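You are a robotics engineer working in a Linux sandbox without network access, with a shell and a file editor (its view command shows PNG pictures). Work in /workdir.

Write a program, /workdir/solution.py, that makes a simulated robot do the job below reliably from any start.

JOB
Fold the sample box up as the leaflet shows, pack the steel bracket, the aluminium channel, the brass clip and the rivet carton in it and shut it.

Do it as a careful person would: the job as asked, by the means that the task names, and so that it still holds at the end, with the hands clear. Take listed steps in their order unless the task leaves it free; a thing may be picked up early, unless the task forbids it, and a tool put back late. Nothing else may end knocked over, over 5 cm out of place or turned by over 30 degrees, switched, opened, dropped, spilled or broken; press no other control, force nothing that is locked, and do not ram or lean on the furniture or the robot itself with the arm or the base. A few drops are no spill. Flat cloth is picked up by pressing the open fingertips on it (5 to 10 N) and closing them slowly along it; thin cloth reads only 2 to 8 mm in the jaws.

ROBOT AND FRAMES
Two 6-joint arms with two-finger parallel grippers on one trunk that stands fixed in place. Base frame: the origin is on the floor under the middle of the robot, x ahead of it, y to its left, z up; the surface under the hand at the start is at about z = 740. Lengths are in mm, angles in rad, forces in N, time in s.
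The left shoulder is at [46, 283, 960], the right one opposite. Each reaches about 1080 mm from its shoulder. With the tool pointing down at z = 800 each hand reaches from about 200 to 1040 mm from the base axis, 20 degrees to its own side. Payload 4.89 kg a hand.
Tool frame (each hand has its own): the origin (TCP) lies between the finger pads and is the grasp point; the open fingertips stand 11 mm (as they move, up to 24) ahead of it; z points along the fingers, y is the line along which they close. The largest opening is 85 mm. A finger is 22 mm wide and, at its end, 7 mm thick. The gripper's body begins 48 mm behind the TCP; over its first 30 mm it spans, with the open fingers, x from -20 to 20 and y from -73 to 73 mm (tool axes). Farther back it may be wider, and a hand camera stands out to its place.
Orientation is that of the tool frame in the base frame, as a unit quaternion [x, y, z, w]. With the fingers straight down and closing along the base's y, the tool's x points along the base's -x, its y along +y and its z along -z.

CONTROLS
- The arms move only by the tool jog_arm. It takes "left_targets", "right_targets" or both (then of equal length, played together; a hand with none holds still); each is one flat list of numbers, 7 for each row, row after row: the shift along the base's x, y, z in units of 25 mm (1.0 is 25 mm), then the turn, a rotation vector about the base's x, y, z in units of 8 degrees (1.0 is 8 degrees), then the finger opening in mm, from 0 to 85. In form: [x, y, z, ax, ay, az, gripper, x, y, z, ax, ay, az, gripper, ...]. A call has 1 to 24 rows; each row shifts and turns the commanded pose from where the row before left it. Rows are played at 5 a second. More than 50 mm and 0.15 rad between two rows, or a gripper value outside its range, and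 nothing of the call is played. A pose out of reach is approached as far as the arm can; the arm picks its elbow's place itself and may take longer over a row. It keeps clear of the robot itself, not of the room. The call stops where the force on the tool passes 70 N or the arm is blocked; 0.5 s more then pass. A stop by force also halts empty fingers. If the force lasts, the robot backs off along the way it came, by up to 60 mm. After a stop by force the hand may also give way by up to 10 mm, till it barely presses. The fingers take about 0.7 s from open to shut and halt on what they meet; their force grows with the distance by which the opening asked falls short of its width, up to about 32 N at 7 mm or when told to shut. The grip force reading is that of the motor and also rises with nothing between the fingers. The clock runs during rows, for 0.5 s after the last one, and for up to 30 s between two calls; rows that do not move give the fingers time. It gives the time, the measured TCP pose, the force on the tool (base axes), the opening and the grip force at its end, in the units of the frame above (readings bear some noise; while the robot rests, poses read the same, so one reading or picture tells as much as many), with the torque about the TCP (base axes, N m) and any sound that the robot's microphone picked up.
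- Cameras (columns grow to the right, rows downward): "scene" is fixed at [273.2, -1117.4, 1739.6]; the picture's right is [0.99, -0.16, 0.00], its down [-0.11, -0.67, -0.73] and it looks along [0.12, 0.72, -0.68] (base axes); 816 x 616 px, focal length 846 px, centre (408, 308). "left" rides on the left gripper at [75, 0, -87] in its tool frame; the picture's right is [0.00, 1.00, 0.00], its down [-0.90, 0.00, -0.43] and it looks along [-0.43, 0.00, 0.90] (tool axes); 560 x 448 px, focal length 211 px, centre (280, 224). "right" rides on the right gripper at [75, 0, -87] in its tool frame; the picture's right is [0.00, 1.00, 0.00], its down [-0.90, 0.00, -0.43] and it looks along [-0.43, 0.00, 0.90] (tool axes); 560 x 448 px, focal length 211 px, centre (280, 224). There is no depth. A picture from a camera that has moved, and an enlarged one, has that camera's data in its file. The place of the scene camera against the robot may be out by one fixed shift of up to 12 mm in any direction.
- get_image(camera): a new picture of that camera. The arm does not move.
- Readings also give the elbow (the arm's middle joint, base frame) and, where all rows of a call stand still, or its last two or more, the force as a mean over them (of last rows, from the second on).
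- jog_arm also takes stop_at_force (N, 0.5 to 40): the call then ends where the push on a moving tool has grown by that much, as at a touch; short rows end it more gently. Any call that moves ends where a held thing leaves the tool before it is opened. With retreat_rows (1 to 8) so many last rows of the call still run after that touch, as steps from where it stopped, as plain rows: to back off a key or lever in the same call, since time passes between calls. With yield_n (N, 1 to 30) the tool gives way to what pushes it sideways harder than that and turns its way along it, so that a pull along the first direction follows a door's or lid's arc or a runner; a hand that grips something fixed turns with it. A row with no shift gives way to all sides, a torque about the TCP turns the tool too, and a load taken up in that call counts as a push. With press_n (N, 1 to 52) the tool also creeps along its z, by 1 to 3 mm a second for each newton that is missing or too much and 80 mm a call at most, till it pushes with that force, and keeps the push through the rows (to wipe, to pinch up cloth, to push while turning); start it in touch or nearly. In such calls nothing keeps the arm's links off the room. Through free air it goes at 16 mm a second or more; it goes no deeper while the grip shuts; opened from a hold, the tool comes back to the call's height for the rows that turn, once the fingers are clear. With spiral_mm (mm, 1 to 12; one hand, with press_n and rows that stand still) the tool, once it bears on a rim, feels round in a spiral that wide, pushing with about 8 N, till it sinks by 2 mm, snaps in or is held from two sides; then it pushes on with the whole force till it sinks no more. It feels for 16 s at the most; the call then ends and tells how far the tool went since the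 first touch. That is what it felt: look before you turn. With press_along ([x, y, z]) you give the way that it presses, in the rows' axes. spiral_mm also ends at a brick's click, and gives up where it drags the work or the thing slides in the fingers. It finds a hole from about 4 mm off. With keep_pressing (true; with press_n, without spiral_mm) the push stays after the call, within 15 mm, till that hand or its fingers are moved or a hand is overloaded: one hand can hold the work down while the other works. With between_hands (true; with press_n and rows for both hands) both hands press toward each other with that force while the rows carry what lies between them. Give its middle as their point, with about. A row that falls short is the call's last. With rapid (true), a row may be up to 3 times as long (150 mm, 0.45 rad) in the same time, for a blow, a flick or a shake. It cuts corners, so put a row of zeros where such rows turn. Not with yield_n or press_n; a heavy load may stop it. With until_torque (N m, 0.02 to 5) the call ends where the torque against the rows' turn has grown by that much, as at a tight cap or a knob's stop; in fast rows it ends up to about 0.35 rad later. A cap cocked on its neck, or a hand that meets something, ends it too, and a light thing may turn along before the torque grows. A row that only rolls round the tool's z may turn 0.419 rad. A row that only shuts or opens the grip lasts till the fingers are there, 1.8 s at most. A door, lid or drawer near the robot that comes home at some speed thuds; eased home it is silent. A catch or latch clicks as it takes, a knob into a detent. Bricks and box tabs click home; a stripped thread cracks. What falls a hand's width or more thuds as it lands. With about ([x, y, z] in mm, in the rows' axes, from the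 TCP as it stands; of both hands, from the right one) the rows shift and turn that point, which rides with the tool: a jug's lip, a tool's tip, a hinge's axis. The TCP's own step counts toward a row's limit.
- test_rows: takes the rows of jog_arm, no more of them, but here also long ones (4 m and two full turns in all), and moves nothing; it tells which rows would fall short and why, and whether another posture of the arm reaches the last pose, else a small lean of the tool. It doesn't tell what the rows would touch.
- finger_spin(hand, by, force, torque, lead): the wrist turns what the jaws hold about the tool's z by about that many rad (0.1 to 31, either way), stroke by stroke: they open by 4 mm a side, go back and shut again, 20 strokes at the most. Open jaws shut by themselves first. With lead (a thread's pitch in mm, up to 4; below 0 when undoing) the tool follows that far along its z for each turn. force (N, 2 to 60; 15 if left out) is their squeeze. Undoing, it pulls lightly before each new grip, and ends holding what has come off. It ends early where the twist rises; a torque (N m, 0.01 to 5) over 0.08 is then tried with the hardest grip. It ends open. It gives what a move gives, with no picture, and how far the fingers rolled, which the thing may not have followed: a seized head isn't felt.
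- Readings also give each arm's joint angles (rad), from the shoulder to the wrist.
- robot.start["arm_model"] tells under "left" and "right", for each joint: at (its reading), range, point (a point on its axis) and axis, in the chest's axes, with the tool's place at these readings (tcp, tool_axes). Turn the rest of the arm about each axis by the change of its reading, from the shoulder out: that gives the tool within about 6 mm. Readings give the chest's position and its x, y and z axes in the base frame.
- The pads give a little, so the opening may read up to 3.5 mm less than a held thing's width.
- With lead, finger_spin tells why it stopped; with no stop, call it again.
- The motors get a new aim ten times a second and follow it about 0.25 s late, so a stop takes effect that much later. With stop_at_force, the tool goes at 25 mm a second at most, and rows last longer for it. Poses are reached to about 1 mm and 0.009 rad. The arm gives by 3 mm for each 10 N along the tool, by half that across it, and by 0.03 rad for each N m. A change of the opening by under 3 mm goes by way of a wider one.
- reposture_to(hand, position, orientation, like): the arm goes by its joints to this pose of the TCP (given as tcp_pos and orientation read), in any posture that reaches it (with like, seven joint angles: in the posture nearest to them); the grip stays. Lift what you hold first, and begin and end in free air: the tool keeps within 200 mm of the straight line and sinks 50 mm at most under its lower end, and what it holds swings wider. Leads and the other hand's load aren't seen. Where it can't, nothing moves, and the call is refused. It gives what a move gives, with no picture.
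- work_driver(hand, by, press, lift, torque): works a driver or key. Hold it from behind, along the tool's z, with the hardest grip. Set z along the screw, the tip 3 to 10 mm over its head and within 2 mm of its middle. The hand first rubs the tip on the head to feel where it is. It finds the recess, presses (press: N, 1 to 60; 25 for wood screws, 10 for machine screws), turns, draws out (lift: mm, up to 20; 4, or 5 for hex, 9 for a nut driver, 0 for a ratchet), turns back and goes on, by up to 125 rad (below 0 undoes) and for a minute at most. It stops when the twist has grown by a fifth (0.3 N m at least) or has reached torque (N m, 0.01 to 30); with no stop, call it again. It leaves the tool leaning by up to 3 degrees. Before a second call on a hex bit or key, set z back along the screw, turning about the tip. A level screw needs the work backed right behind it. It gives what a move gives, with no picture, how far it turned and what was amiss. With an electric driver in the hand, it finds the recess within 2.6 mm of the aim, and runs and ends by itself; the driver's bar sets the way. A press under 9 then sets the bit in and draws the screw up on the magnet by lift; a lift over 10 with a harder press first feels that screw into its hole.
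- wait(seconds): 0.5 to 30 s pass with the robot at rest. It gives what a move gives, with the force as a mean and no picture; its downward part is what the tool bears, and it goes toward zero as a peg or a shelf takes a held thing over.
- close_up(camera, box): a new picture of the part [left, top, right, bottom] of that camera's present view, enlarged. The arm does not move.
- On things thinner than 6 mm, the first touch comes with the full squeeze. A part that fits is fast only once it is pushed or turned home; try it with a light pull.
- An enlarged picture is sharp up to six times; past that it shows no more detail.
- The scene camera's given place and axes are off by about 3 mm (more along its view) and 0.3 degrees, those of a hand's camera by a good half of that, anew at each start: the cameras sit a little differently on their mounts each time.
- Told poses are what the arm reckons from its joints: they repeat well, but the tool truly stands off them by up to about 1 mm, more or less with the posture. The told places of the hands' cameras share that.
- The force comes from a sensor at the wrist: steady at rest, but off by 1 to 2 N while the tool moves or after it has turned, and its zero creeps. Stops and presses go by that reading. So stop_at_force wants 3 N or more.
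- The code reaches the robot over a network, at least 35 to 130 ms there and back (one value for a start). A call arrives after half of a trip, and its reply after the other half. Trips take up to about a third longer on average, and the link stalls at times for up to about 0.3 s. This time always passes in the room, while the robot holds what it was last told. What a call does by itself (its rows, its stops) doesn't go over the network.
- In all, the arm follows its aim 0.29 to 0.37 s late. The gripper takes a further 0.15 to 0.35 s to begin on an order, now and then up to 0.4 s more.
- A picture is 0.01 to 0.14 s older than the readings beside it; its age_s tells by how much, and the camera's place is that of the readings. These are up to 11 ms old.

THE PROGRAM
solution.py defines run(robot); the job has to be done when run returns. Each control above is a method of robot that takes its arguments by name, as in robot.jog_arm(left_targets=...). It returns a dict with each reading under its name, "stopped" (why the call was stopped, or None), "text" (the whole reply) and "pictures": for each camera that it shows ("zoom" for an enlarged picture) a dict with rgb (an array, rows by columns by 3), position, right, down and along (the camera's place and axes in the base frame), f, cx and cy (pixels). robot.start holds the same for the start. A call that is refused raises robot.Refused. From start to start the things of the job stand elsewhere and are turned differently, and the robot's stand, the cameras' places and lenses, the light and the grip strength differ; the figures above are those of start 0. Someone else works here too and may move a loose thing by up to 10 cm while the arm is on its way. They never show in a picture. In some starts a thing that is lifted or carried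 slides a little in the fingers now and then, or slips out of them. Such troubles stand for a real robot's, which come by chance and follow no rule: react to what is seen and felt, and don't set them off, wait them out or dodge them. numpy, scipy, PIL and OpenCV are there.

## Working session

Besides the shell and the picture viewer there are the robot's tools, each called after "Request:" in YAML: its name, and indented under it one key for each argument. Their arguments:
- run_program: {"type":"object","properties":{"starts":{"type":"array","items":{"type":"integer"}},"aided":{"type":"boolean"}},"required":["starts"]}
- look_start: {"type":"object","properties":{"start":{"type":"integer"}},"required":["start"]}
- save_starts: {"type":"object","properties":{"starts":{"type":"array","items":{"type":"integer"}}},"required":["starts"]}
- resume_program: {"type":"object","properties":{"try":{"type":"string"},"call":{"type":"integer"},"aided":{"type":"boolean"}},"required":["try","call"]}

Start 0 reads:
t: 0.0
left_tcp_pos: [663.0, 225.1, 1070.5]
left_orientation: [0.0, 1.0, 0.0, 0.001]
left_ft_force: [0.0, 0.0, 0.0]
left_ft_torque: [0.0, 0.0, 0.0]
left_opening: 85.3
left_grip_force: 0.1
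left_joint angles: [0.099, 0.312, 0.0, 1.393, 1.705, 1.571, 0.099]
left_elbow: [189.0, 400.1, 1364.8]
right_tcp_pos: [568.7, -188.5, 995.1]
right_orientation: [0.001, 1.0, 0.0, -0.001]
right_ft_force: [0.0, 0.0, 0.0]
right_ft_torque: [0.0, 0.0, 0.0]
right_opening: 85.3
right_grip_force: 0.1
right_joint angles: [0.185, 0.183, 0.0, 1.754, 1.936, 1.571, 0.185]
right_elbow: [134.9, -399.0, 1378.0]
chest position: [0.0, -0.1, 960.0]
chest axes: [[1.0, 0.0, 0.0], [0.0, 1.0, 0.0], [0.0, 0.0, 1.0]]
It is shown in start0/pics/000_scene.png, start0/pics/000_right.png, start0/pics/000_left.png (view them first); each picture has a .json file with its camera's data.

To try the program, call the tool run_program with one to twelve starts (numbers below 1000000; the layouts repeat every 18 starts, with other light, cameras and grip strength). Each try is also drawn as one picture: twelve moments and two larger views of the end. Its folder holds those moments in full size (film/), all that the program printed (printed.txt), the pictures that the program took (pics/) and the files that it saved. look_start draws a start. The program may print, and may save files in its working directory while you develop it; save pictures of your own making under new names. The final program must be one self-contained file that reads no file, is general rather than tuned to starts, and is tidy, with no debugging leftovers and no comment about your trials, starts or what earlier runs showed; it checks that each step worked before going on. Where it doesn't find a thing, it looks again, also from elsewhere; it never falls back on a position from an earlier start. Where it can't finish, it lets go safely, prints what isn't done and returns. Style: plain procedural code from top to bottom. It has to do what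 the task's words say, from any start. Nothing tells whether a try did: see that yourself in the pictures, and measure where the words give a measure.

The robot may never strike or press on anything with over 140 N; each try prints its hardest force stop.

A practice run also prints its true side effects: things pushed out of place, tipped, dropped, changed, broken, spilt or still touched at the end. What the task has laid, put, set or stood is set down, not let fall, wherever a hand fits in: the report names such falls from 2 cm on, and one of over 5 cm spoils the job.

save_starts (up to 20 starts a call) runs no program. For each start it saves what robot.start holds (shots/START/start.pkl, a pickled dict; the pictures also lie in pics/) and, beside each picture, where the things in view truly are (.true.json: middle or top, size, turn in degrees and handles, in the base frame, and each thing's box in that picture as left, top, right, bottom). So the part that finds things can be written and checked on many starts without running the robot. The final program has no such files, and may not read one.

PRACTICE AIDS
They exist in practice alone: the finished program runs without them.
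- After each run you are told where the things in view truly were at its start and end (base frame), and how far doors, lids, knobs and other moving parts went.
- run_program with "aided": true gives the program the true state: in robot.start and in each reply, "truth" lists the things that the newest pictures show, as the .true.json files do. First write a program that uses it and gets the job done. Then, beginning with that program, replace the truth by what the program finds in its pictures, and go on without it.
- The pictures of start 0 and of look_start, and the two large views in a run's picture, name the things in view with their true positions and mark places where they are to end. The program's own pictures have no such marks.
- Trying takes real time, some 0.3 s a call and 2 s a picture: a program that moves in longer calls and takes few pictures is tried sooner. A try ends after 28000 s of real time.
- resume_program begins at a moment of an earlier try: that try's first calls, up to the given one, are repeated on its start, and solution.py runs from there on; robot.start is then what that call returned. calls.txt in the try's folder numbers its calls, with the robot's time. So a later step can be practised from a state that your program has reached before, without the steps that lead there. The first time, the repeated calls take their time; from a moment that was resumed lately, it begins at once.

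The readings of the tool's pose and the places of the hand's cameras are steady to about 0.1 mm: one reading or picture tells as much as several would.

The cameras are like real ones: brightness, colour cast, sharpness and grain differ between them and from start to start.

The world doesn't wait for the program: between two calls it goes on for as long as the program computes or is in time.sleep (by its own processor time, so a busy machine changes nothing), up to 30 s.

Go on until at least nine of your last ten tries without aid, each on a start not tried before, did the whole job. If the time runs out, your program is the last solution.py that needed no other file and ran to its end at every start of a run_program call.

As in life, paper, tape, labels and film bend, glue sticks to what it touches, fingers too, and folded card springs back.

```bash
cd /workdir; ls -laR . | head -50; cat start0/pics/*.json; nproc; free -g; python3 --version
```

```text
.:
total 16
drwxr-xr-x  4 agent agent 4096 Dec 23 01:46 .
drwxr-xr-x 22 root  root  4096 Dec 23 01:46 ..
drwxr-xr-x  2 agent agent 4096 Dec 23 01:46 pics
drwxr-xr-x  3 agent agent 4096 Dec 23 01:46 start0

./pics:
total 8
drwxr-xr-x 2 agent agent 4096 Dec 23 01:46 .
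drwxr-xr-x 4 agent agent 4096 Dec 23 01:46 ..

./start0:
total 12
drwxr-xr-x 3 agent agent 4096 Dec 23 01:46 .
drwxr-xr-x 4 agent agent 4096 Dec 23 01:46 ..
drwxr-xr-x 2 agent agent 4096 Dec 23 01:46 pics

./start0/pics:
total 1444
drwxr-xr-x 2 agent agent   4096 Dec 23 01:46 .
drwxr-xr-x 3 agent agent   4096 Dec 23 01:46 ..
-rw-r--r-- 1 agent agent    190 Jan  1  1970 000_left.json
-rw-r--r-- 1 agent agent 314332 Jan  1  1970 000_left.png
-rw-r--r-- 1 agent agent    195 Jan  1  1970 000_right.json
-rw-r--r-- 1 agent agent 404421 Jan  1  1970 000_right.png
-rw-r--r-- 1 agent agent    196 Jan  1  1970 000_scene.json
-rw-r--r-- 1 agent agent 734783 Jan  1  1970 000_scene.png
{"position": [586.7, 224.1, 1157.4], "right": [0.0002, 1.0, -0.001], "down": [0.902, 0.0002, 0.4317], "along": [0.4317, -0.001, -0.902], "f": 211.2, "cx": 280.0, "cy": 224.0, "age_s": 0.051}{"position": [494.5, -186.9, 1082.1], "right": [0.0013, 1.0, -0.0011], "down": [0.9035, -0.0008, 0.4287], "along": [0.4287, -0.0016, -0.9035], "f": 211.2, "cx": 280.0, "cy": 224.0, "age_s": 0.04}{"position": [273.2, -1117.4, 1739.6], "right": [0.9868, -0.1621, 0.0], "down": [-0.1108, -0.6744, -0.73], "along": [0.1183, 0.7204, -0.6834], "f": 846.2, "cx": 408.0, "cy": 308.0, "age_s": 0.047}2
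               total        used        free      shared  buff/cache   available
Mem:               3           0           3           0           0           3
Swap:              0           0           0
Python 3.13.15
```

View /workdir/start0/pics/000_scene.png

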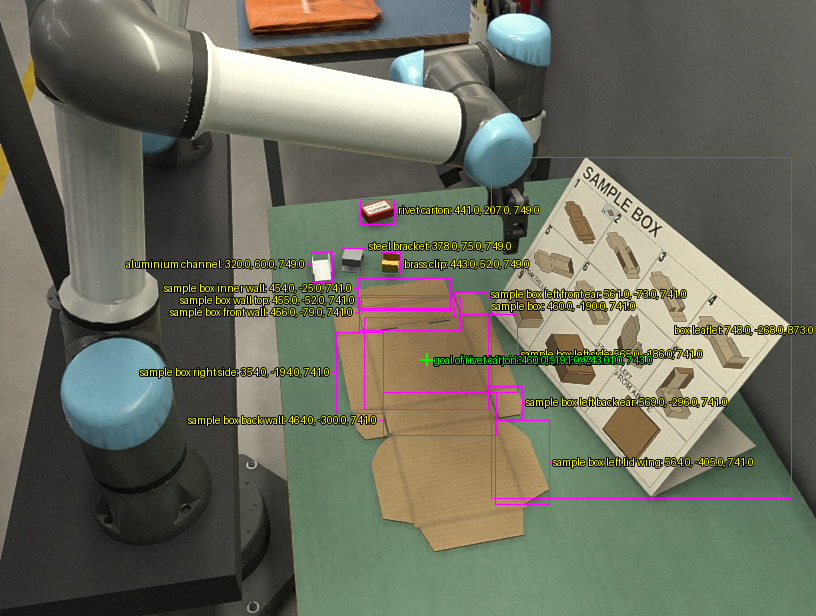

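View /workdir/start0/pics/000_right.png

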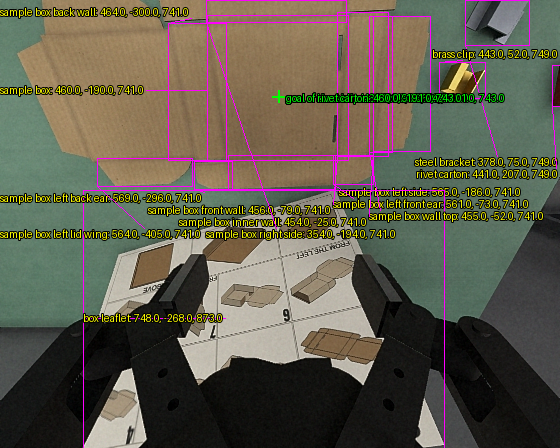

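View /workdir/start0/pics/000_left.png

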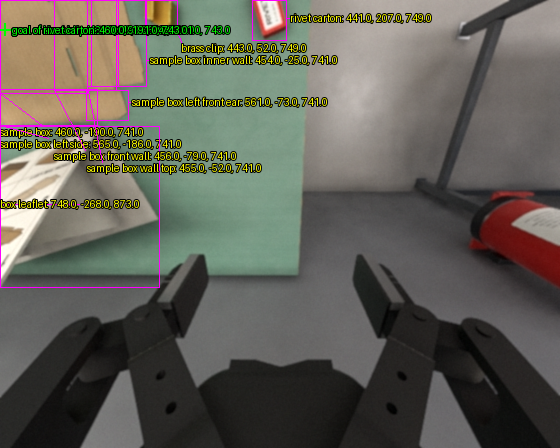

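Request:
save_starts:
  starts: [0,1,2,3,4,5,6,7,8,9,10,11,12,13,14,15,16,17]

```text
shots/0: start.pkl, pics/000_scene.true.json, pics/000_right.true.json, pics/000_left.true.json
shots/1: start.pkl, pics/000_scene.true.json, pics/000_right.true.json, pics/000_left.true.json
shots/2: start.pkl, pics/000_scene.true.json, pics/000_right.true.json, pics/000_left.true.json
shots/3: start.pkl, pics/000_scene.true.json, pics/000_right.true.json, pics/000_left.true.json
shots/4: start.pkl, pics/000_scene.true.json, pics/000_right.true.json, pics/000_left.true.json
shots/5: start.pkl, pics/000_scene.true.json, pics/000_right.true.json, pics/000_left.true.json
shots/6: start.pkl, pics/000_scene.true.json, pics/000_right.true.json, pics/000_left.true.json
shots/7: start.pkl, pics/000_scene.true.json, pics/000_right.true.json, pics/000_left.true.json
shots/8: start.pkl, pics/000_scene.true.json, pics/000_right.true.json, pics/000_left.true.json
shots/9: start.pkl, pics/000_scene.true.json, pics/000_right.true.json, pics/000_left.true.json
shots/10: start.pkl, pics/000_scene.true.json, pics/000_right.true.json, pics/000_left.true.json
shots/11: start.pkl, pics/000_scene.true.json, pics/000_right.true.json, pics/000_left.true.json
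shots/12: start.pkl, pics/000_scene.true.json, pics/000_right.true.json, pics/000_left.true.json
shots/13: start.pkl, pics/000_scene.true.json, pics/000_right.true.json, pics/000_left.true.json
shots/14: start.pkl, pics/000_scene.true.json, pics/000_right.true.json, pics/000_left.true.json
shots/15: start.pkl, pics/000_scene.true.json, pics/000_right.true.json, pics/000_left.true.json
shots/16: start.pkl, pics/000_scene.true.json, pics/000_right.true.json, pics/000_left.true.json
shots/17: start.pkl, pics/000_scene.true.json, pics/000_right.true.json, pics/000_left.true.json
```

```bash
cd /workdir; ls -R shots | head -30; cat shots/0/pics/*scene*.true.json
```

```text
shots:
0
1
10
11
12
13
14
15
16
17
2
3
4
5
6
7
8
9

shots/0:
pics
start.pkl

shots/0/pics:
000_left.json
000_left.png
000_left.true.json
000_right.json
000_right.png
{"time_s": 0.0, "things": [{"name": "sample box", "centre": [460.0, -190.0, 741.0], "size": [163.0, 173.0, 3.0], "yaw": -178.0, "tilt": 0, "foot_top_z": [740.0, 743.0], "box": [364, 317, 488, 409]}, {"name": "steel bracket", "centre": [378.0, 75.0, 749.0], "size": [60.0, 34.0, 19.0], "yaw": 72.0, "tilt": 0, "foot_top_z": [740.0, 759.0], "box": [341, 248, 365, 273]}, {"name": "sample box inside", "top": [460.0, -191.0, 743.0], "size": [136.0, 136.0], "yaw": -178.0}, {"name": "aluminium channel", "centre": [320.0, 60.0, 749.0], "size": [32.0, 56.0, 19.0], "yaw": 0.0, "tilt": 0, "foot_top_z": [740.0, 759.0], "box": [311, 252, 332, 282]}, {"name": "brass clip", "centre": [443.0, 52.0, 749.0], "size": [34.0, 30.0, 19.0], "yaw": -106.0, "tilt": 0, "foot_top_z": [740.0, 759.0], "box": [381, 252, 400, 273]}, {"name": "rivet carton", "centre": [441.0, 207.0, 749.0], "size": [55.0, 36.0, 19.0], "yaw": -161.0, "tilt": 0, "foot_top_z": [740.0, 759.0], "box":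 [360, 199, 394, 224]}, {"name": "sample box left side", "centre": [565.0, -186.0, 741.0], "moves": "turns", "axis": [0.04, -1.0, 0.0], "pivot": [541.0, -187.0, 741.0], "now": 0.0, "shut_open": [90.0, 0.0], "box": [461, 314, 517, 392]}, {"name": "box leaflet", "centre": [748.0, -268.0, 873.0], "size": [420.0, 193.0, 265.0], "yaw": -72.0, "tilt": 0, "foot_top_z": [740.0, 1005.0], "box": [491, 157, 791, 498]}, {"name": "sample box left back ear", "centre": [569.0, -296.0, 741.0], "handles": [[560.0, -317.0, 741.0]], "moves": "turns", "axis": [-1.0, -0.04, 0.0], "pivot": [569.0, -269.0, 741.0], "now": 0.0, "shut_open": [90.0, 0.0], "box": [489, 386, 522, 419]}, {"name": "sample box left front ear", "centre": [561.0, -73.0, 741.0], "handles": [[550.0, -51.0, 741.0]], "moves": "turns", "axis": [1.0, 0.04, 0.0], "pivot": [563.0, -102.0, 741.0], "now": -0.0, "shut_open": [90.0, 0.0], "box": [454, 292, 487, 317]}, {"name": "sample box back wall", "centre": [464.0, -300.0, 741.0], "moves": "turns", "axis": [-1.0, -0.04, 0.0], "pivot": [463.0, -276.0, 741.0], "now": -0.0, "shut_open": [90.0, 0.0], "box": [383, 392, 496, 435]}, {"name": "sample box front wall", "centre": [456.0, -79.0, 741.0], "moves": "turns", "axis": [1.0, 0.04, 0.0], "pivot": [456.0, -103.0, 741.0], "now": -0.0, "shut_open": [90.0, 0.0], "box": [359, 297, 460, 330]}, {"name": "sample box wall top", "centre": [455.0, -52.0, 741.0], "moves": "turns", "axis": [1.0, 0.04, 0.0], "pivot": [455.0, -55.0, 741.0], "now": -0.0, "shut_open": [90.0, 0.0], "box": [361, 295, 451, 310]}, {"name": "sample box inner wall", "centre": [454.0, -25.0, 741.0], "handles": [[453.0, -9.0, 741.0]], "moves": "turns", "axis": [1.0, 0.04, 0.0], "pivot": [454.0, -48.0, 741.0], "now": 0.0, "shut_open": [90.0, 0.0], "box": [358, 278, 450, 308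]}, {"name": "sample box right side", "centre": [354.0, -194.0, 741.0], "moves": "turns", "axis": [-0.04, 1.0, 0.0], "pivot": [378.0, -193.0, 741.0], "now": 0.0, "shut_open": [90.0, 0.0], "box": [336, 332, 383, 413]}, {"name": "sample box left lid wing", "centre": [564.0, -405.0, 741.0], "handles": [[577.0, -416.0, 741.0]], "moves": "turns", "axis": [0.04, -1.0, 0.0], "pivot": [545.0, -403.0, 741.0], "now": 0.0, "shut_open": [90.0, 0.0], "box": [495, 420, 549, 504]}]}
```

```bash
cd /workdir; cat > show.py <<'E'
import json,pickle,sys
for s in range(18):
    d={}
    for c in ['scene','left','right']:
        for t in json.load(open(f'shots/{s}/pics/000_{c}.true.json'))['things']: d[t['name']]=t
    st=pickle.load(open(f'shots/{s}/start.pkl','rb'))
    print(s,'L',st['left_tcp_pos'],'R',st['right_tcp_pos'],'cam',st['pictures']['scene']['position'],st['pictures']['scene']['f'], st['chest position'] if 'chest position' in st else '')
    for n in ['sample box','box leaflet','steel bracket','aluminium channel','brass clip','rivet carton']:
        if n in d: print('   ',n,d[n]['centre'],d[n]['size'],d[n]['yaw'])
    print('   ',[n for n in d if not n.startswith('sample box') and n not in ['box leaflet','steel bracket','aluminium channel','brass clip','rivet carton']])
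E
python3 show.py; python3 -c "
import pickle
st=pickle.load(open('shots/0/start.pkl','rb'))
for k,v in st.items():
    if k!='pictures': print(k,v)
print({c:{k:(v if k!='rgb' else v.shape) for k,v in p.items()} for c,p in st['pictures'].items()})
"
python3 -c "
from PIL import Image
for g in range(3):
    W=Image.new('RGB',(816*3,616*2))
    for i in range(6):
        W.paste(Image.open(f'shots/{g*6+i}/pics/000_scene.png'),(816*(i%3),616*(i//3)))
    W.resize((1836,924)).save(f'pics/m{g}.png')
"; pip list 2>/dev/null
```

```text
0 L [663.0, 225.1, 1070.5] R [568.7, -188.5, 995.1] cam [  273.2 -1117.4  1739.6] 846.2 [0.0, -0.1, 960.0]
    sample box [460.0, -190.0, 741.0] [163.0, 173.0, 3.0] -178.0
    box leaflet [748.0, -268.0, 873.0] [420.0, 193.0, 265.0] -72.0
    steel bracket [378.0, 75.0, 749.0] [60.0, 34.0, 19.0] 72.0
    aluminium channel [320.0, 60.0, 749.0] [32.0, 56.0, 19.0] 0.0
    brass clip [443.0, 52.0, 749.0] [34.0, 30.0, 19.0] -106.0
    rivet carton [441.0, 207.0, 749.0] [55.0, 36.0, 19.0] -161.0
    []
1 L [550.3, 104.8, 1033.7] R [575.7, -411.4, 982.6] cam [  -93.1 -1581.8  1771. ] 846.2 [-0.1, 0.1, 959.9]
    sample box [351.0, -284.0, 741.0] [163.0, 173.0, 3.0] 174.0
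    box leaflet [668.0, -340.0, 873.0] [420.0, 193.0, 265.0] -82.0
    steel bracket [305.0, -54.0, 749.0] [60.0, 34.0, 19.0] -7.0
    aluminium channel [389.0, 143.0, 749.0] [32.0, 56.0, 19.0] 31.0
    brass clip [547.0, 145.0, 749.0] [34.0, 30.0, 19.0] -164.0
    rivet carton [320.0, 29.0, 749.0] [55.0, 36.0, 19.0] -79.0
    []
2 L [639.5, 204.0, 1006.2] R [489.5, -273.3, 1060.9] cam [ -14.8 -890.1 1409.3] 769.7 [-0.0, -0.1, 960.0]
    sample box [388.0, -233.0, 741.0] [163.0, 173.0, 3.0] -163.0
    box leaflet [700.0, -222.0, 873.0] [420.0, 193.0, 265.0] -74.0
    steel bracket [427.0, 33.0, 749.0] [60.0, 34.0, 19.0] 150.0
    aluminium channel [402.0, 171.0, 749.0] [32.0, 56.0, 19.0] -152.0
    brass clip [503.0, 170.0, 749.0] [34.0, 30.0, 19.0] 44.0
    rivet carton [296.0, 48.0, 749.0] [55.0, 36.0, 19.0] -14.0
    []
3 L [621.2, 233.4, 972.3] R [636.8, -272.0, 985.8] cam [-105.4 -952.3 1690.1] 846.2 [0.0, 0.2, 960.0]
    sample box [493.0, -188.0, 741.0] [163.0, 173.0, 3.0] 157.0
    box leaflet [815.0, -306.0, 873.0] [420.0, 193.0, 265.0] -92.0
    steel bracket [405.0, 54.0, 749.0] [60.0, 34.0, 19.0] -130.0
    aluminium channel [357.0, 146.0, 749.0] [32.0, 56.0, 19.0] 73.0
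    brass clip [326.0, 68.0, 749.0] [34.0, 30.0, 19.0] -175.0
    rivet carton [597.0, 30.0, 749.0] [55.0, 36.0, 19.0] 66.0
    []
4 L [526.6, 193.2, 1047.7] R [624.6, -260.2, 984.2] cam [ 200.4  164.5 2049.8] 846.2 [0.1, -0.2, 959.8]
    sample box [586.0, -156.0, 741.0] [163.0, 173.0, 3.0] -168.0
    steel bracket [487.0, 96.0, 749.0] [60.0, 34.0, 19.0] 105.0
    aluminium channel [681.0, 129.0, 749.0] [32.0, 56.0, 19.0] 128.0
    brass clip [433.0, 11.0, 749.0] [34.0, 30.0, 19.0] -133.0
    rivet carton [563.0, 172.0, 749.0] [55.0, 36.0, 19.0] -105.0
    []
5 L [615.1, 239.9, 1009.4] R [562.3, -259.1, 1081.0] cam [ 308.1   95.9 1729.7] 807.7 [-0.0, 0.1, 960.0]
    sample box [511.0, -214.0, 741.0] [163.0, 173.0, 3.0] 174.0
    box leaflet [811.0, -304.0, 873.0] [420.0, 193.0, 265.0] -104.0
    steel bracket [479.0, 193.0, 749.0] [60.0, 34.0, 19.0] 113.0
    aluminium channel [618.0, 146.0, 749.0] [32.0, 56.0, 19.0] -40.0
    brass clip [485.0, 53.0, 749.0] [34.0, 30.0, 19.0] 32.0
    rivet carton [619.0, 14.0, 749.0] [55.0, 36.0, 19.0] -84.0
    []
6 L [537.7, 159.8, 1047.9] R [604.0, -366.8, 983.0] cam [ 187.9   -6.  1754. ] 598.5 [0.1, -0.0, 960.1]
    sample box [519.0, -273.0, 741.0] [163.0, 173.0, 3.0] 173.0
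    box leaflet [815.0, -361.0, 873.0] [420.0, 193.0, 265.0] -100.0
    steel bracket [495.0, 95.0, 749.0] [60.0, 34.0, 19.0] -110.0
    aluminium channel [382.0, 69.0, 749.0] [32.0, 56.0, 19.0] 96.0
    brass clip [579.0, -6.0, 749.0] [34.0, 30.0, 19.0] -91.0
    rivet carton [677.0, -2.0, 749.0] [55.0, 36.0, 19.0] -19.0
    []
7 L [593.0, 38.7, 1000.5] R [604.6, -492.0, 1074.1] cam [ 304.9 -393.6 1788.5] 822.5 [0.0, 0.0, 960.1]
    sample box [507.0, -268.0, 741.0] [163.0, 173.0, 3.0] -155.0
    steel bracket [419.0, -60.0, 749.0] [60.0, 34.0, 19.0] -90.0
    aluminium channel [640.0, -43.0, 749.0] [32.0, 56.0, 19.0] 158.0
    brass clip [317.0, -126.0, 749.0] [34.0, 30.0, 19.0] -174.0
    rivet carton [502.0, 52.0, 749.0] [55.0, 36.0, 19.0] 95.0
    []
8 L [477.5, 398.4, 1004.6] R [554.7, -78.7, 1055.7] cam [ 137.3  495.1 1617.5] 748.2 [0.0, 0.0, 960.1]
    sample box [442.0, -80.0, 741.0] [163.0, 173.0, 3.0] 179.0
    box leaflet [745.0, -234.0, 873.0] [420.0, 193.0, 265.0] -105.0
    steel bracket [354.0, 162.0, 749.0] [60.0, 34.0, 19.0] -57.0
    aluminium channel [527.0, 266.0, 749.0] [32.0, 56.0, 19.0] -173.0
    brass clip [541.0, 198.0, 749.0] [34.0, 30.0, 19.0] -150.0
    rivet carton [327.0, 260.0, 749.0] [55.0, 36.0, 19.0] -30.0
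    []
9 L [576.2, 149.6, 973.3] R [661.9, -396.6, 1066.5] cam [ 166.4 -107.4 1815.6] 769.7 [-0.0, 0.0, 959.9]
    sample box [430.0, -210.0, 741.0] [163.0, 173.0, 3.0] -147.0
    box leaflet [775.0, -130.0, 873.0] [420.0, 193.0, 265.0] -94.0
    steel bracket [578.0, 30.0, 749.0] [60.0, 34.0, 19.0] -106.0
    aluminium channel [353.0, 173.0, 749.0] [32.0, 56.0, 19.0] -65.0
    brass clip [506.0, 150.0, 749.0] [34.0, 30.0, 19.0] 36.0
    rivet carton [411.0, 84.0, 749.0] [55.0, 36.0, 19.0] 171.0
    []
10 L [502.2, 322.6, 999.6] R [605.9, -109.7, 1069.9] cam [ 150.3  162.8 1744.5] 743.0 [-0.0, 0.2, 959.9]
    sample box [458.0, -70.0, 741.0] [163.0, 173.0, 3.0] 179.0
    box leaflet [763.0, -105.0, 873.0] [420.0, 193.0, 265.0] -83.0
    steel bracket [309.0, 122.0, 749.0] [60.0, 34.0, 19.0] 63.0
    aluminium channel [380.0, 311.0, 749.0] [32.0, 56.0, 19.0] -77.0
    brass clip [407.0, 166.0, 749.0] [34.0, 30.0, 19.0] 112.0
    rivet carton [293.0, 238.0, 749.0] [55.0, 36.0, 19.0] -120.0
    []
11 L [482.6, 416.7, 1050.3] R [557.8, -53.6, 993.0] cam [ 151.5  105.8 1818.2] 602.8 [-0.0, -0.1, 960.1]
    sample box [360.0, -126.0, 741.0] [163.0, 173.0, 3.0] 179.0
    box leaflet [717.0, -172.0, 873.0] [420.0, 193.0, 265.0] -103.0
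    steel bracket [235.0, 87.0, 749.0] [60.0, 34.0, 19.0] 15.0
    aluminium channel [300.0, 259.0, 749.0] [32.0, 56.0, 19.0] 23.0
    brass clip [338.0, 188.0, 749.0] [34.0, 30.0, 19.0] -140.0
    rivet carton [420.0, 226.0, 749.0] [55.0, 36.0, 19.0] 143.0
    []
12 L [557.8, 256.5, 1008.8] R [624.1, -116.5, 1009.9] cam [ 190.9   54.2 1758.3] 627.5 [-0.1, -0.1, 960.1]
    sample box [496.0, -86.0, 741.0] [163.0, 173.0, 3.0] 153.0
    box leaflet [785.0, -222.0, 873.0] [420.0, 193.0, 265.0] -94.0
    steel bracket [710.0, 73.0, 749.0] [60.0, 34.0, 19.0] 49.0
    aluminium channel [491.0, 165.0, 749.0] [32.0, 56.0, 19.0] -107.0
    brass clip [621.0, 127.0, 749.0] [34.0, 30.0, 19.0] 37.0
    rivet carton [395.0, 229.0, 749.0] [55.0, 36.0, 19.0] -101.0
    []
13 L [543.8, 330.0, 1039.0] R [554.7, -215.8, 1038.6] cam [  18.4  107.8 1758.3] 654.9 [0.1, 0.0, 959.9]
    sample box [434.0, -122.0, 741.0] [163.0, 173.0, 3.0] -178.0
    box leaflet [745.0, -90.0, 873.0] [420.0, 193.0, 265.0] -93.0
    steel bracket [321.0, 127.0, 749.0] [60.0, 34.0, 19.0] 119.0
    aluminium channel [243.0, -61.0, 749.0] [32.0, 56.0, 19.0] -163.0
    brass clip [246.0, 258.0, 749.0] [34.0, 30.0, 19.0] -22.0
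    rivet carton [448.0, 151.0, 749.0] [55.0, 36.0, 19.0] -168.0
    []
14 L [546.4, 125.6, 1043.2] R [666.8, -405.8, 1070.6] cam [ 304.8 -228.3 1779.8] 651.9 [0.3, -0.2, 960.1]
    sample box [424.0, -264.0, 741.0] [163.0, 173.0, 3.0] 161.0
    box leaflet [810.0, -247.0, 873.0] [420.0, 193.0, 265.0] -89.0
    steel bracket [479.0, 37.0, 749.0] [60.0, 34.0, 19.0] 64.0
    aluminium channel [386.0, 26.0, 749.0] [32.0, 56.0, 19.0] 170.0
    brass clip [389.0, 112.0, 749.0] [34.0, 30.0, 19.0] 23.0
    rivet carton [460.0, 148.0, 749.0] [55.0, 36.0, 19.0] 87.0
    []
15 L [674.9, 209.5, 986.2] R [624.6, -254.2, 1032.7] cam [ 292.2  -44.5 1765.6] 591.4 [-0.0, 0.2, 960.0]
    sample box [503.0, -185.0, 741.0] [163.0, 173.0, 3.0] -164.0
    box leaflet [884.0, -150.0, 873.0] [420.0, 193.0, 265.0] -103.0
    steel bracket [425.0, 100.0, 749.0] [60.0, 34.0, 19.0] 90.0
    aluminium channel [413.0, 22.0, 749.0] [32.0, 56.0, 19.0] -140.0
    brass clip [574.0, 23.0, 749.0] [34.0, 30.0, 19.0] 57.0
    rivet carton [550.0, 116.0, 749.0] [55.0, 36.0, 19.0] -169.0
    []
16 L [546.9, 126.1, 1033.8] R [630.3, -358.4, 985.5] cam [ 162.2  -20.1 1700.2] 576.3 [0.1, 0.2, 960.0]
    sample box [421.0, -242.0, 741.0] [163.0, 173.0, 3.0] 175.0
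    box leaflet [807.0, -206.0, 873.0] [420.0, 193.0, 265.0] -90.0
    steel bracket [622.0, 4.0, 749.0] [60.0, 34.0, 19.0] 86.0
    aluminium channel [326.0, -14.0, 749.0] [32.0, 56.0, 19.0] 44.0
    brass clip [439.0, 41.0, 749.0] [34.0, 30.0, 19.0] 139.0
    rivet carton [498.0, 108.0, 749.0] [55.0, 36.0, 19.0] 171.0
    []
17 L [662.8, 238.9, 1022.9] R [616.1, -375.2, 1069.8] cam [ 196.7   35.3 1784. ] 551.2 [0.1, -0.1, 960.0]
    sample box [482.0, -190.0, 741.0] [163.0, 173.0, 3.0] -179.0
    box leaflet [837.0, -92.0, 873.0] [420.0, 193.0, 265.0] -89.0
    steel bracket [505.0, 73.0, 749.0] [60.0, 34.0, 19.0] -89.0
    aluminium channel [327.0, 33.0, 749.0] [32.0, 56.0, 19.0] 9.0
    brass clip [500.0, 164.0, 749.0] [34.0, 30.0, 19.0] -98.0
    rivet carton [412.0, 135.0, 749.0] [55.0, 36.0, 19.0] 113.0
    []
stopped None
text t: 0.0
left_tcp_pos: [663.0, 225.1, 1070.5]
left_orientation: [0.0, 1.0, 0.0, 0.001]
left_ft_force: [0.0, 0.0, 0.0]
left_ft_torque: [0.0, 0.0, 0.0]
left_opening: 85.3
left_grip_force: 0.1
left_joint angles: [0.099, 0.312, 0.0, 1.393, 1.705, 1.571, 0.099]
left_elbow: [189.0, 400.1, 1364.8]
right_tcp_pos: [568.7, -188.5, 995.1]
right_orientation: [0.001, 1.0, 0.0, -0.001]
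right_ft_force: [0.0, 0.0, 0.0]
right_ft_torque: [0.0, 0.0, 0.0]
right_opening: 85.3
right_grip_force: 0.1
right_joint angles: [0.185, 0.183, 0.0, 1.754, 1.936, 1.571, 0.185]
right_elbow: [134.9, -399.0, 1378.0]
chest position: [0.0, -0.1, 960.0]
chest axes: [[1.0, 0.0, 0.0], [0.0, 1.0, 0.0], [0.0, 0.0, 1.0]]
t 0.0
left_tcp_pos [663.0, 225.1, 1070.5]
left_orientation [0.0, 1.0, 0.0, 0.001]
left_ft_force [0.0, 0.0, 0.0]
left_ft_torque [0.0, 0.0, 0.0]
left_opening 85.3
left_grip_force 0.1
left_joint angles [0.099, 0.312, 0.0, 1.393, 1.705, 1.571, 0.099]
left_elbow [189.0, 400.1, 1364.8]
right_tcp_pos [568.7, -188.5, 995.1]
right_orientation [0.001, 1.0, 0.0, -0.001]
right_ft_force [0.0, 0.0, 0.0]
right_ft_torque [0.0, 0.0, 0.0]
right_opening 85.3
right_grip_force 0.1
right_joint angles [0.185, 0.183, 0.0, 1.754, 1.936, 1.571, 0.185]
right_elbow [134.9, -399.0, 1378.0]
chest position [0.0, -0.1, 960.0]
chest axes [[1.0, 0.0, 0.0], [0.0, 1.0, 0.0], [0.0, 0.0, 1.0]]
arm_model {'left': {'at': [0.09948, 0.31189, 0.0, 1.3926, 1.70571, 1.57097, 0.09966], 'range': [[-2.96706, 2.96706], [-1.65806, 1.95477], [0.0, 0.0], [0.03491, 2.86234], [-1.15192, 4.76475], [-2.96706, 2.96706], [-3.05433, 3.05433]], 'point': [[60.0, 420.0, 0.0], [46.3, 282.7, 0.0], [46.3, 282.7, 0.0], [189.1, 400.1, 404.5], [575.6, 361.5, 352.3], [563.0, 235.1, 352.3], [662.7, 225.2, 252.4]], 'axis': [[0.0, 0.0, -1.0], [0.0993, 0.9951, 0.0], [0.0, 0.0, 0.0], [0.0993, 0.9951, 0.0], [-0.0993, -0.9951, 0.0], [0.9951, -0.0993, 0.0013], [-0.0013, -0.0001, 1.0]], 'slides': [False, False, False, False, False, False, False], 'tcp': [662.8, 225.2, 110.4], 'tool_axes': [[-1.0, -0.0002, -0.0013], [-0.0002, 1.0, 0.0001], [0.0013, 0.0001, -1.0]]}, 'right': {'at': [0.18448, 0.18291, 0.0, 1.75475, 1.93574, 1.5701, 0.18553], 'range':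 [[-2.96706, 2.96706], [-1.65806, 1.95477], [0.0, 0.0], [0.03491, 2.86234], [-1.15192, 4.76475], [-2.96706, 2.96706], [-3.05433, 3.05433]], 'point': [[60.0, -420.0, 0.0], [34.7, -284.3, 0.0], [34.7, -284.3, 0.0], [134.7, -398.9, 417.9], [494.4, -331.8, 277.3], [471.1, -207.0, 277.3], [569.2, -188.6, 177.1]], 'axis': [[0.0, 0.0, 1.0], [-0.1834, 0.983, 0.0], [0.0, 0.0, 0.0], [-0.1834, 0.983, 0.0], [0.1834, -0.983, 0.0], [-0.983, -0.1834, 0.0019], [-0.002, 0.0003, -1.0]], 'slides': [False, False, False, False, False, False, False], 'tcp': [569.0, -188.6, 35.1], 'tool_axes': [[-1.0, 0.001, 0.002], [0.001, 1.0, 0.0003], [-0.002, 0.0003, -1.0]]}}
{'scene': {'position': array([  273.2, -1117.4,  1739.6]), 'right': array([ 0.9868, -0.1621,  0.    ]), 'down': array([-0.1108, -0.6744, -0.73  ]), 'along': array([ 0.1183,  0.7204, -0.6834]), 'f': 846.2, 'cx': 408.0, 'cy': 308.0, 'age_s': 0.047, 'rgb': (616, 816, 3)}, 'right': {'position': array([ 494.5, -186.9, 1082.1]), 'right': array([ 0.0013,  1.    , -0.0011]), 'down': array([ 9.035e-01, -8.000e-04,  4.287e-01]), 'along': array([ 0.4287, -0.0016, -0.9035]), 'f': 211.2, 'cx': 280.0, 'cy': 224.0, 'age_s': 0.04, 'rgb': (448, 560, 3)}, 'left': {'position': array([ 586.7,  224.1, 1157.4]), 'right': array([ 2.e-04,  1.e+00, -1.e-03]), 'down': array([9.020e-01, 2.000e-04, 4.317e-01]), 'along': array([ 0.4317, -0.001 , -0.902 ]), 'f': 211.2, 'cx': 280.0, 'cy': 224.0, 'age_s': 0.051, 'rgb': (448, 560, 3)}}
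```

View /workdir/pics/m0.png

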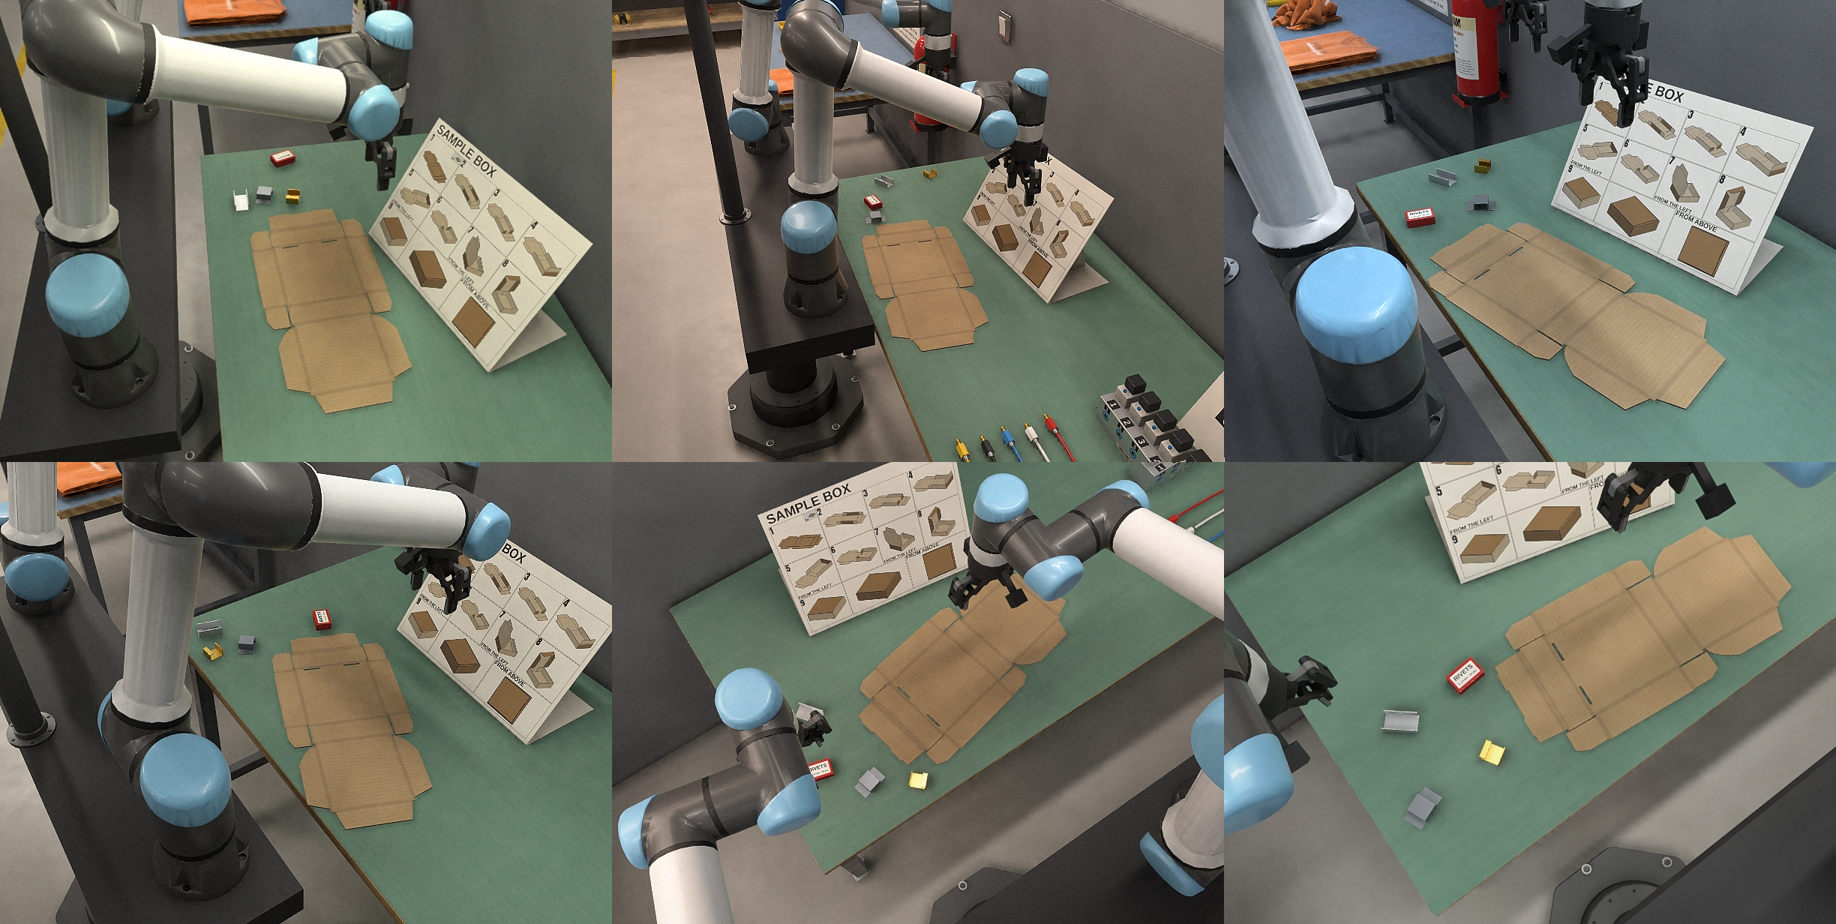

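View /workdir/pics/m1.png

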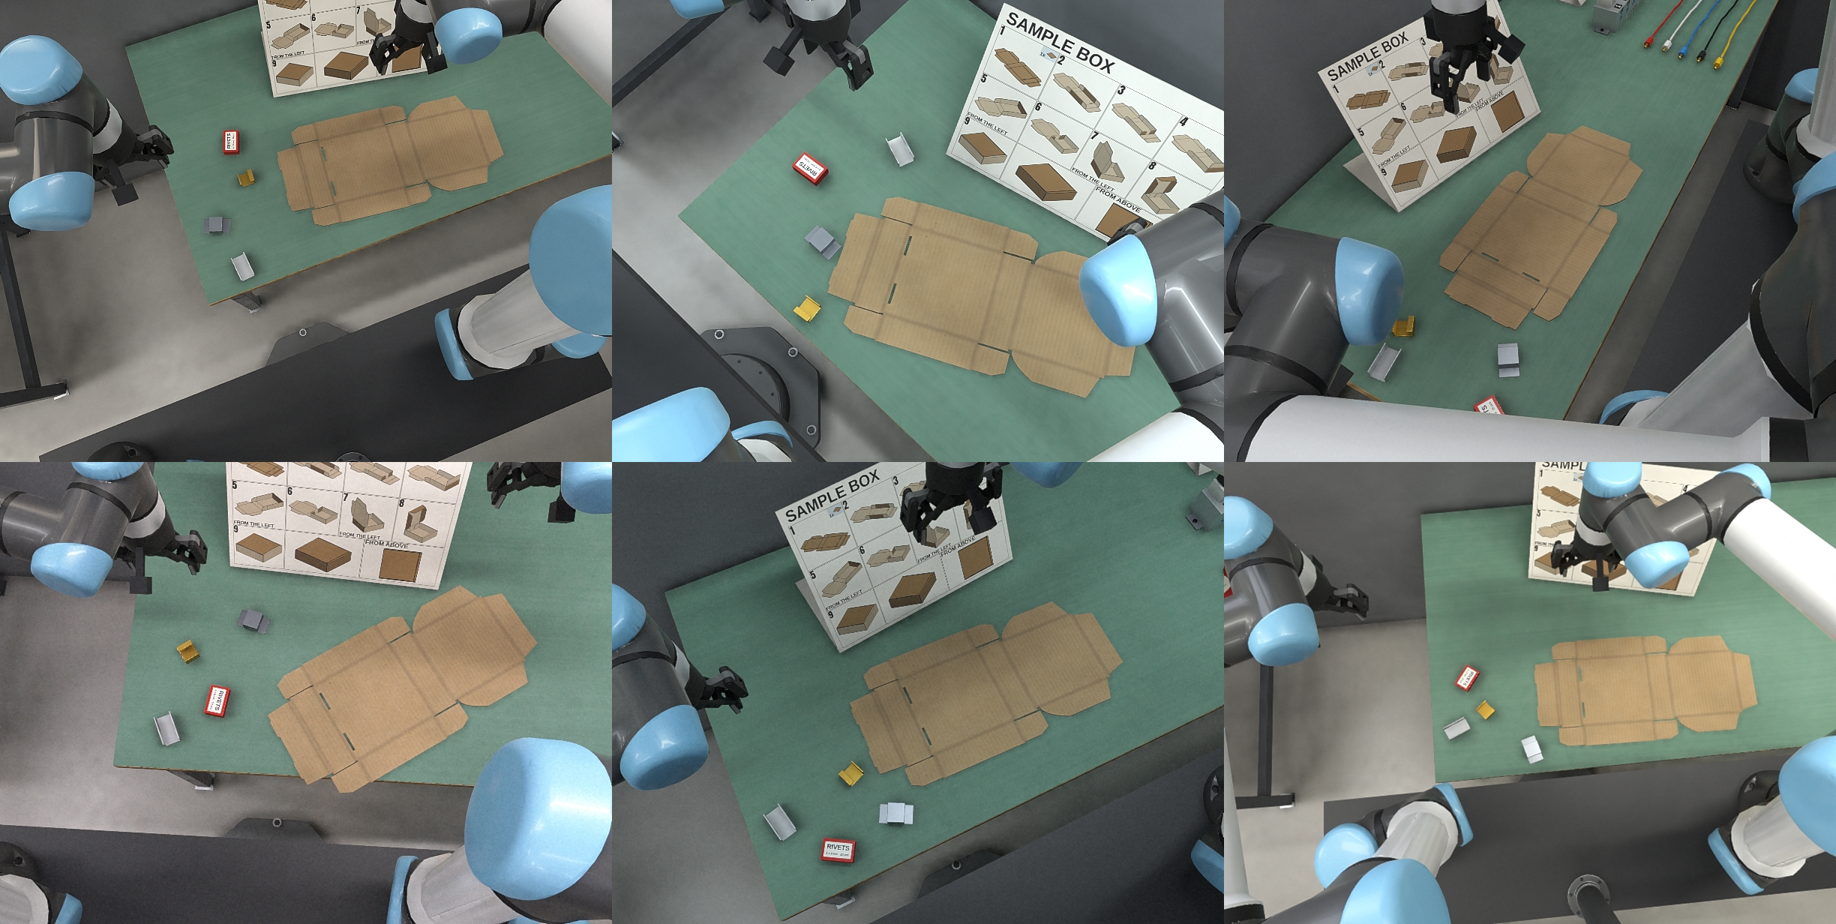

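View /workdir/pics/m2.png

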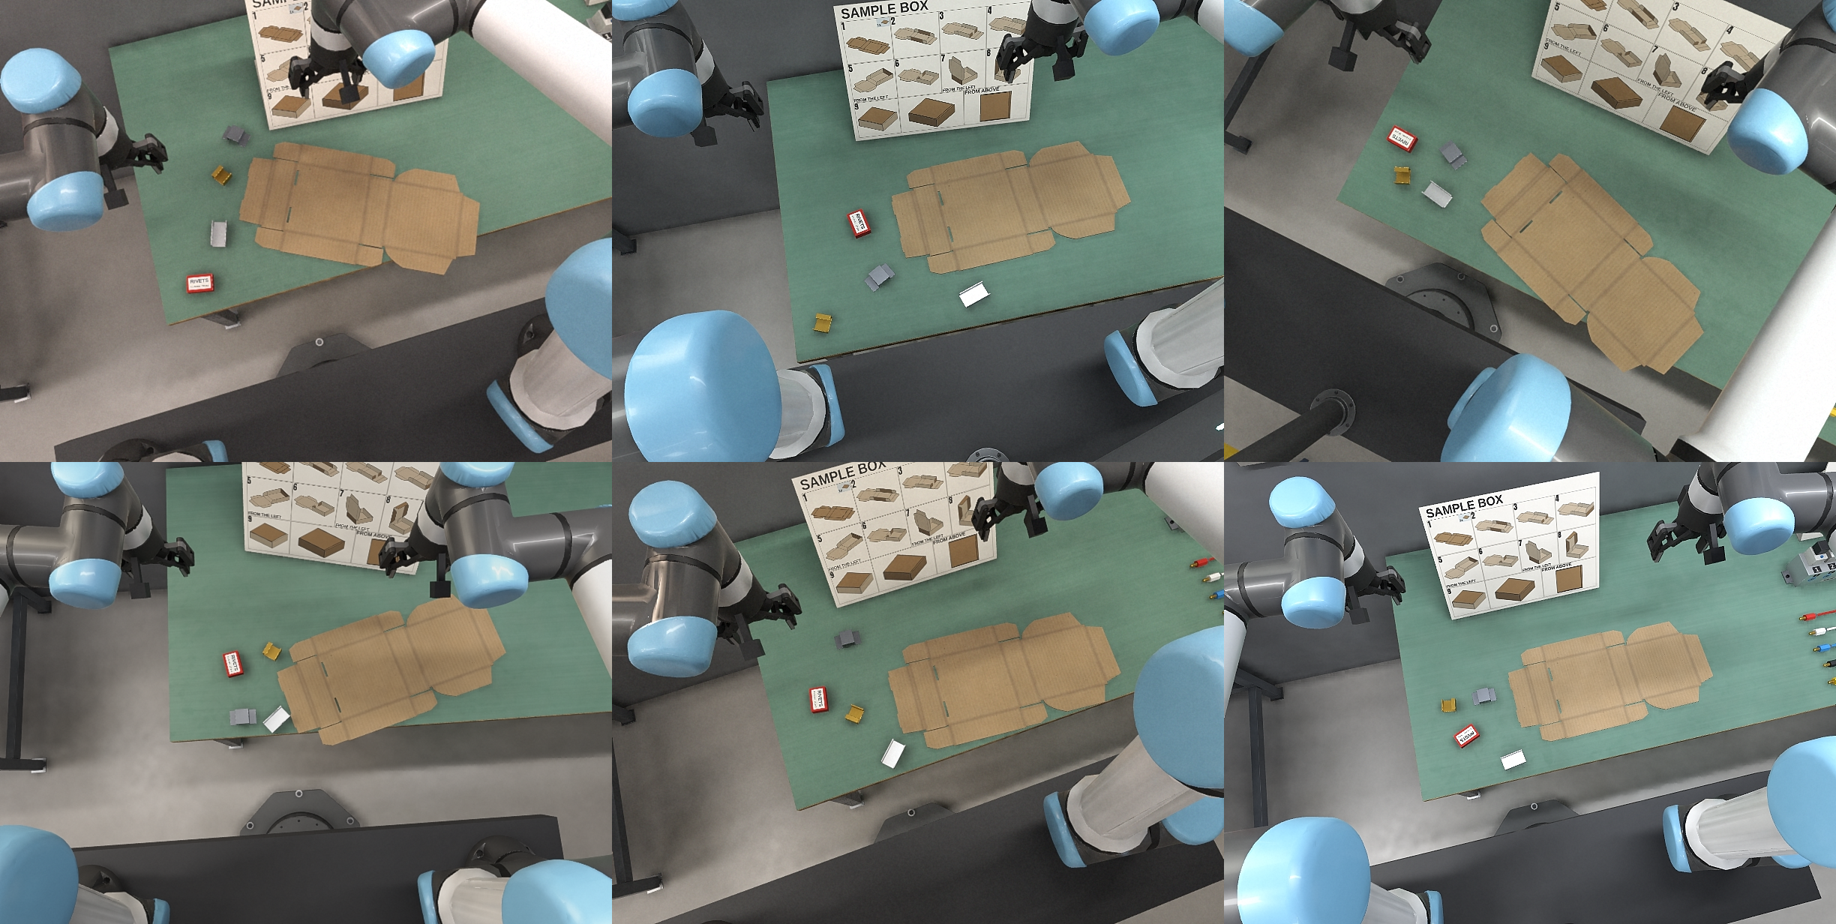

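```bash
cd /workdir; cat > solution.py <<'E'
import numpy as np, json, pickle
def run(robot):
    r=robot.jog_arm(right_targets=[-0.5,-1.5,0.5,0,0,0,85]*10, left_targets=[0,1,0.5,0,0,0,85]*10)
    print(r['text'])
    print(r.keys())
    r=robot.get_image(camera='scene')
    T={t['name']:t for t in r['truth']}
    for t in T.values(): print(t)
    l,t,rr,b=T['box leaflet']['box']
    z=robot.close_up(camera='scene',box=[l,t,rr,b])
    print(z['text'], z['pictures']['zoom']['rgb'].shape)
    w=(rr-l);h=b-t
    for j in range(2):
        for i in range(2):
            robot.close_up(camera='scene',box=[int(l+i*w*.42),int(t+j*h*.42),int(l+i*w*.42+w*.58),int(t+j*h*.42+h*.58)])
    robot.close_up(camera='scene',box=[260,280,680,560])
    robot.close_up(camera='scene',box=[260,280,480,460])
    robot.close_up(camera='scene',box=[440,370,680,560])
    robot.close_up(camera='scene',box=[220,200,380,320])
E
python3 -c "import mujoco" ; python3 -c "import matplotlib"; python3 -c "import cv2,scipy,numpy;print(cv2.__version__,scipy.__version__,numpy.__version__)"; which gcc g++ cc
```

```text
4.12.0 1.16.1 2.3.5Traceback (most recent call last):
  File "<string>", line 1, in <module>
    import matplotlib
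ModuleNotFoundError: No module named 'matplotlib'
which: no gcc in (/usr/local/sbin:/usr/local/bin:/usr/sbin:/usr/bin:/sbin:/bin)
which: no g++ in (/usr/local/sbin:/usr/local/bin:/usr/sbin:/usr/bin:/sbin:/bin)
which: no cc in (/usr/local/sbin:/usr/local/bin:/usr/sbin:/usr/bin:/sbin:/bin)
```

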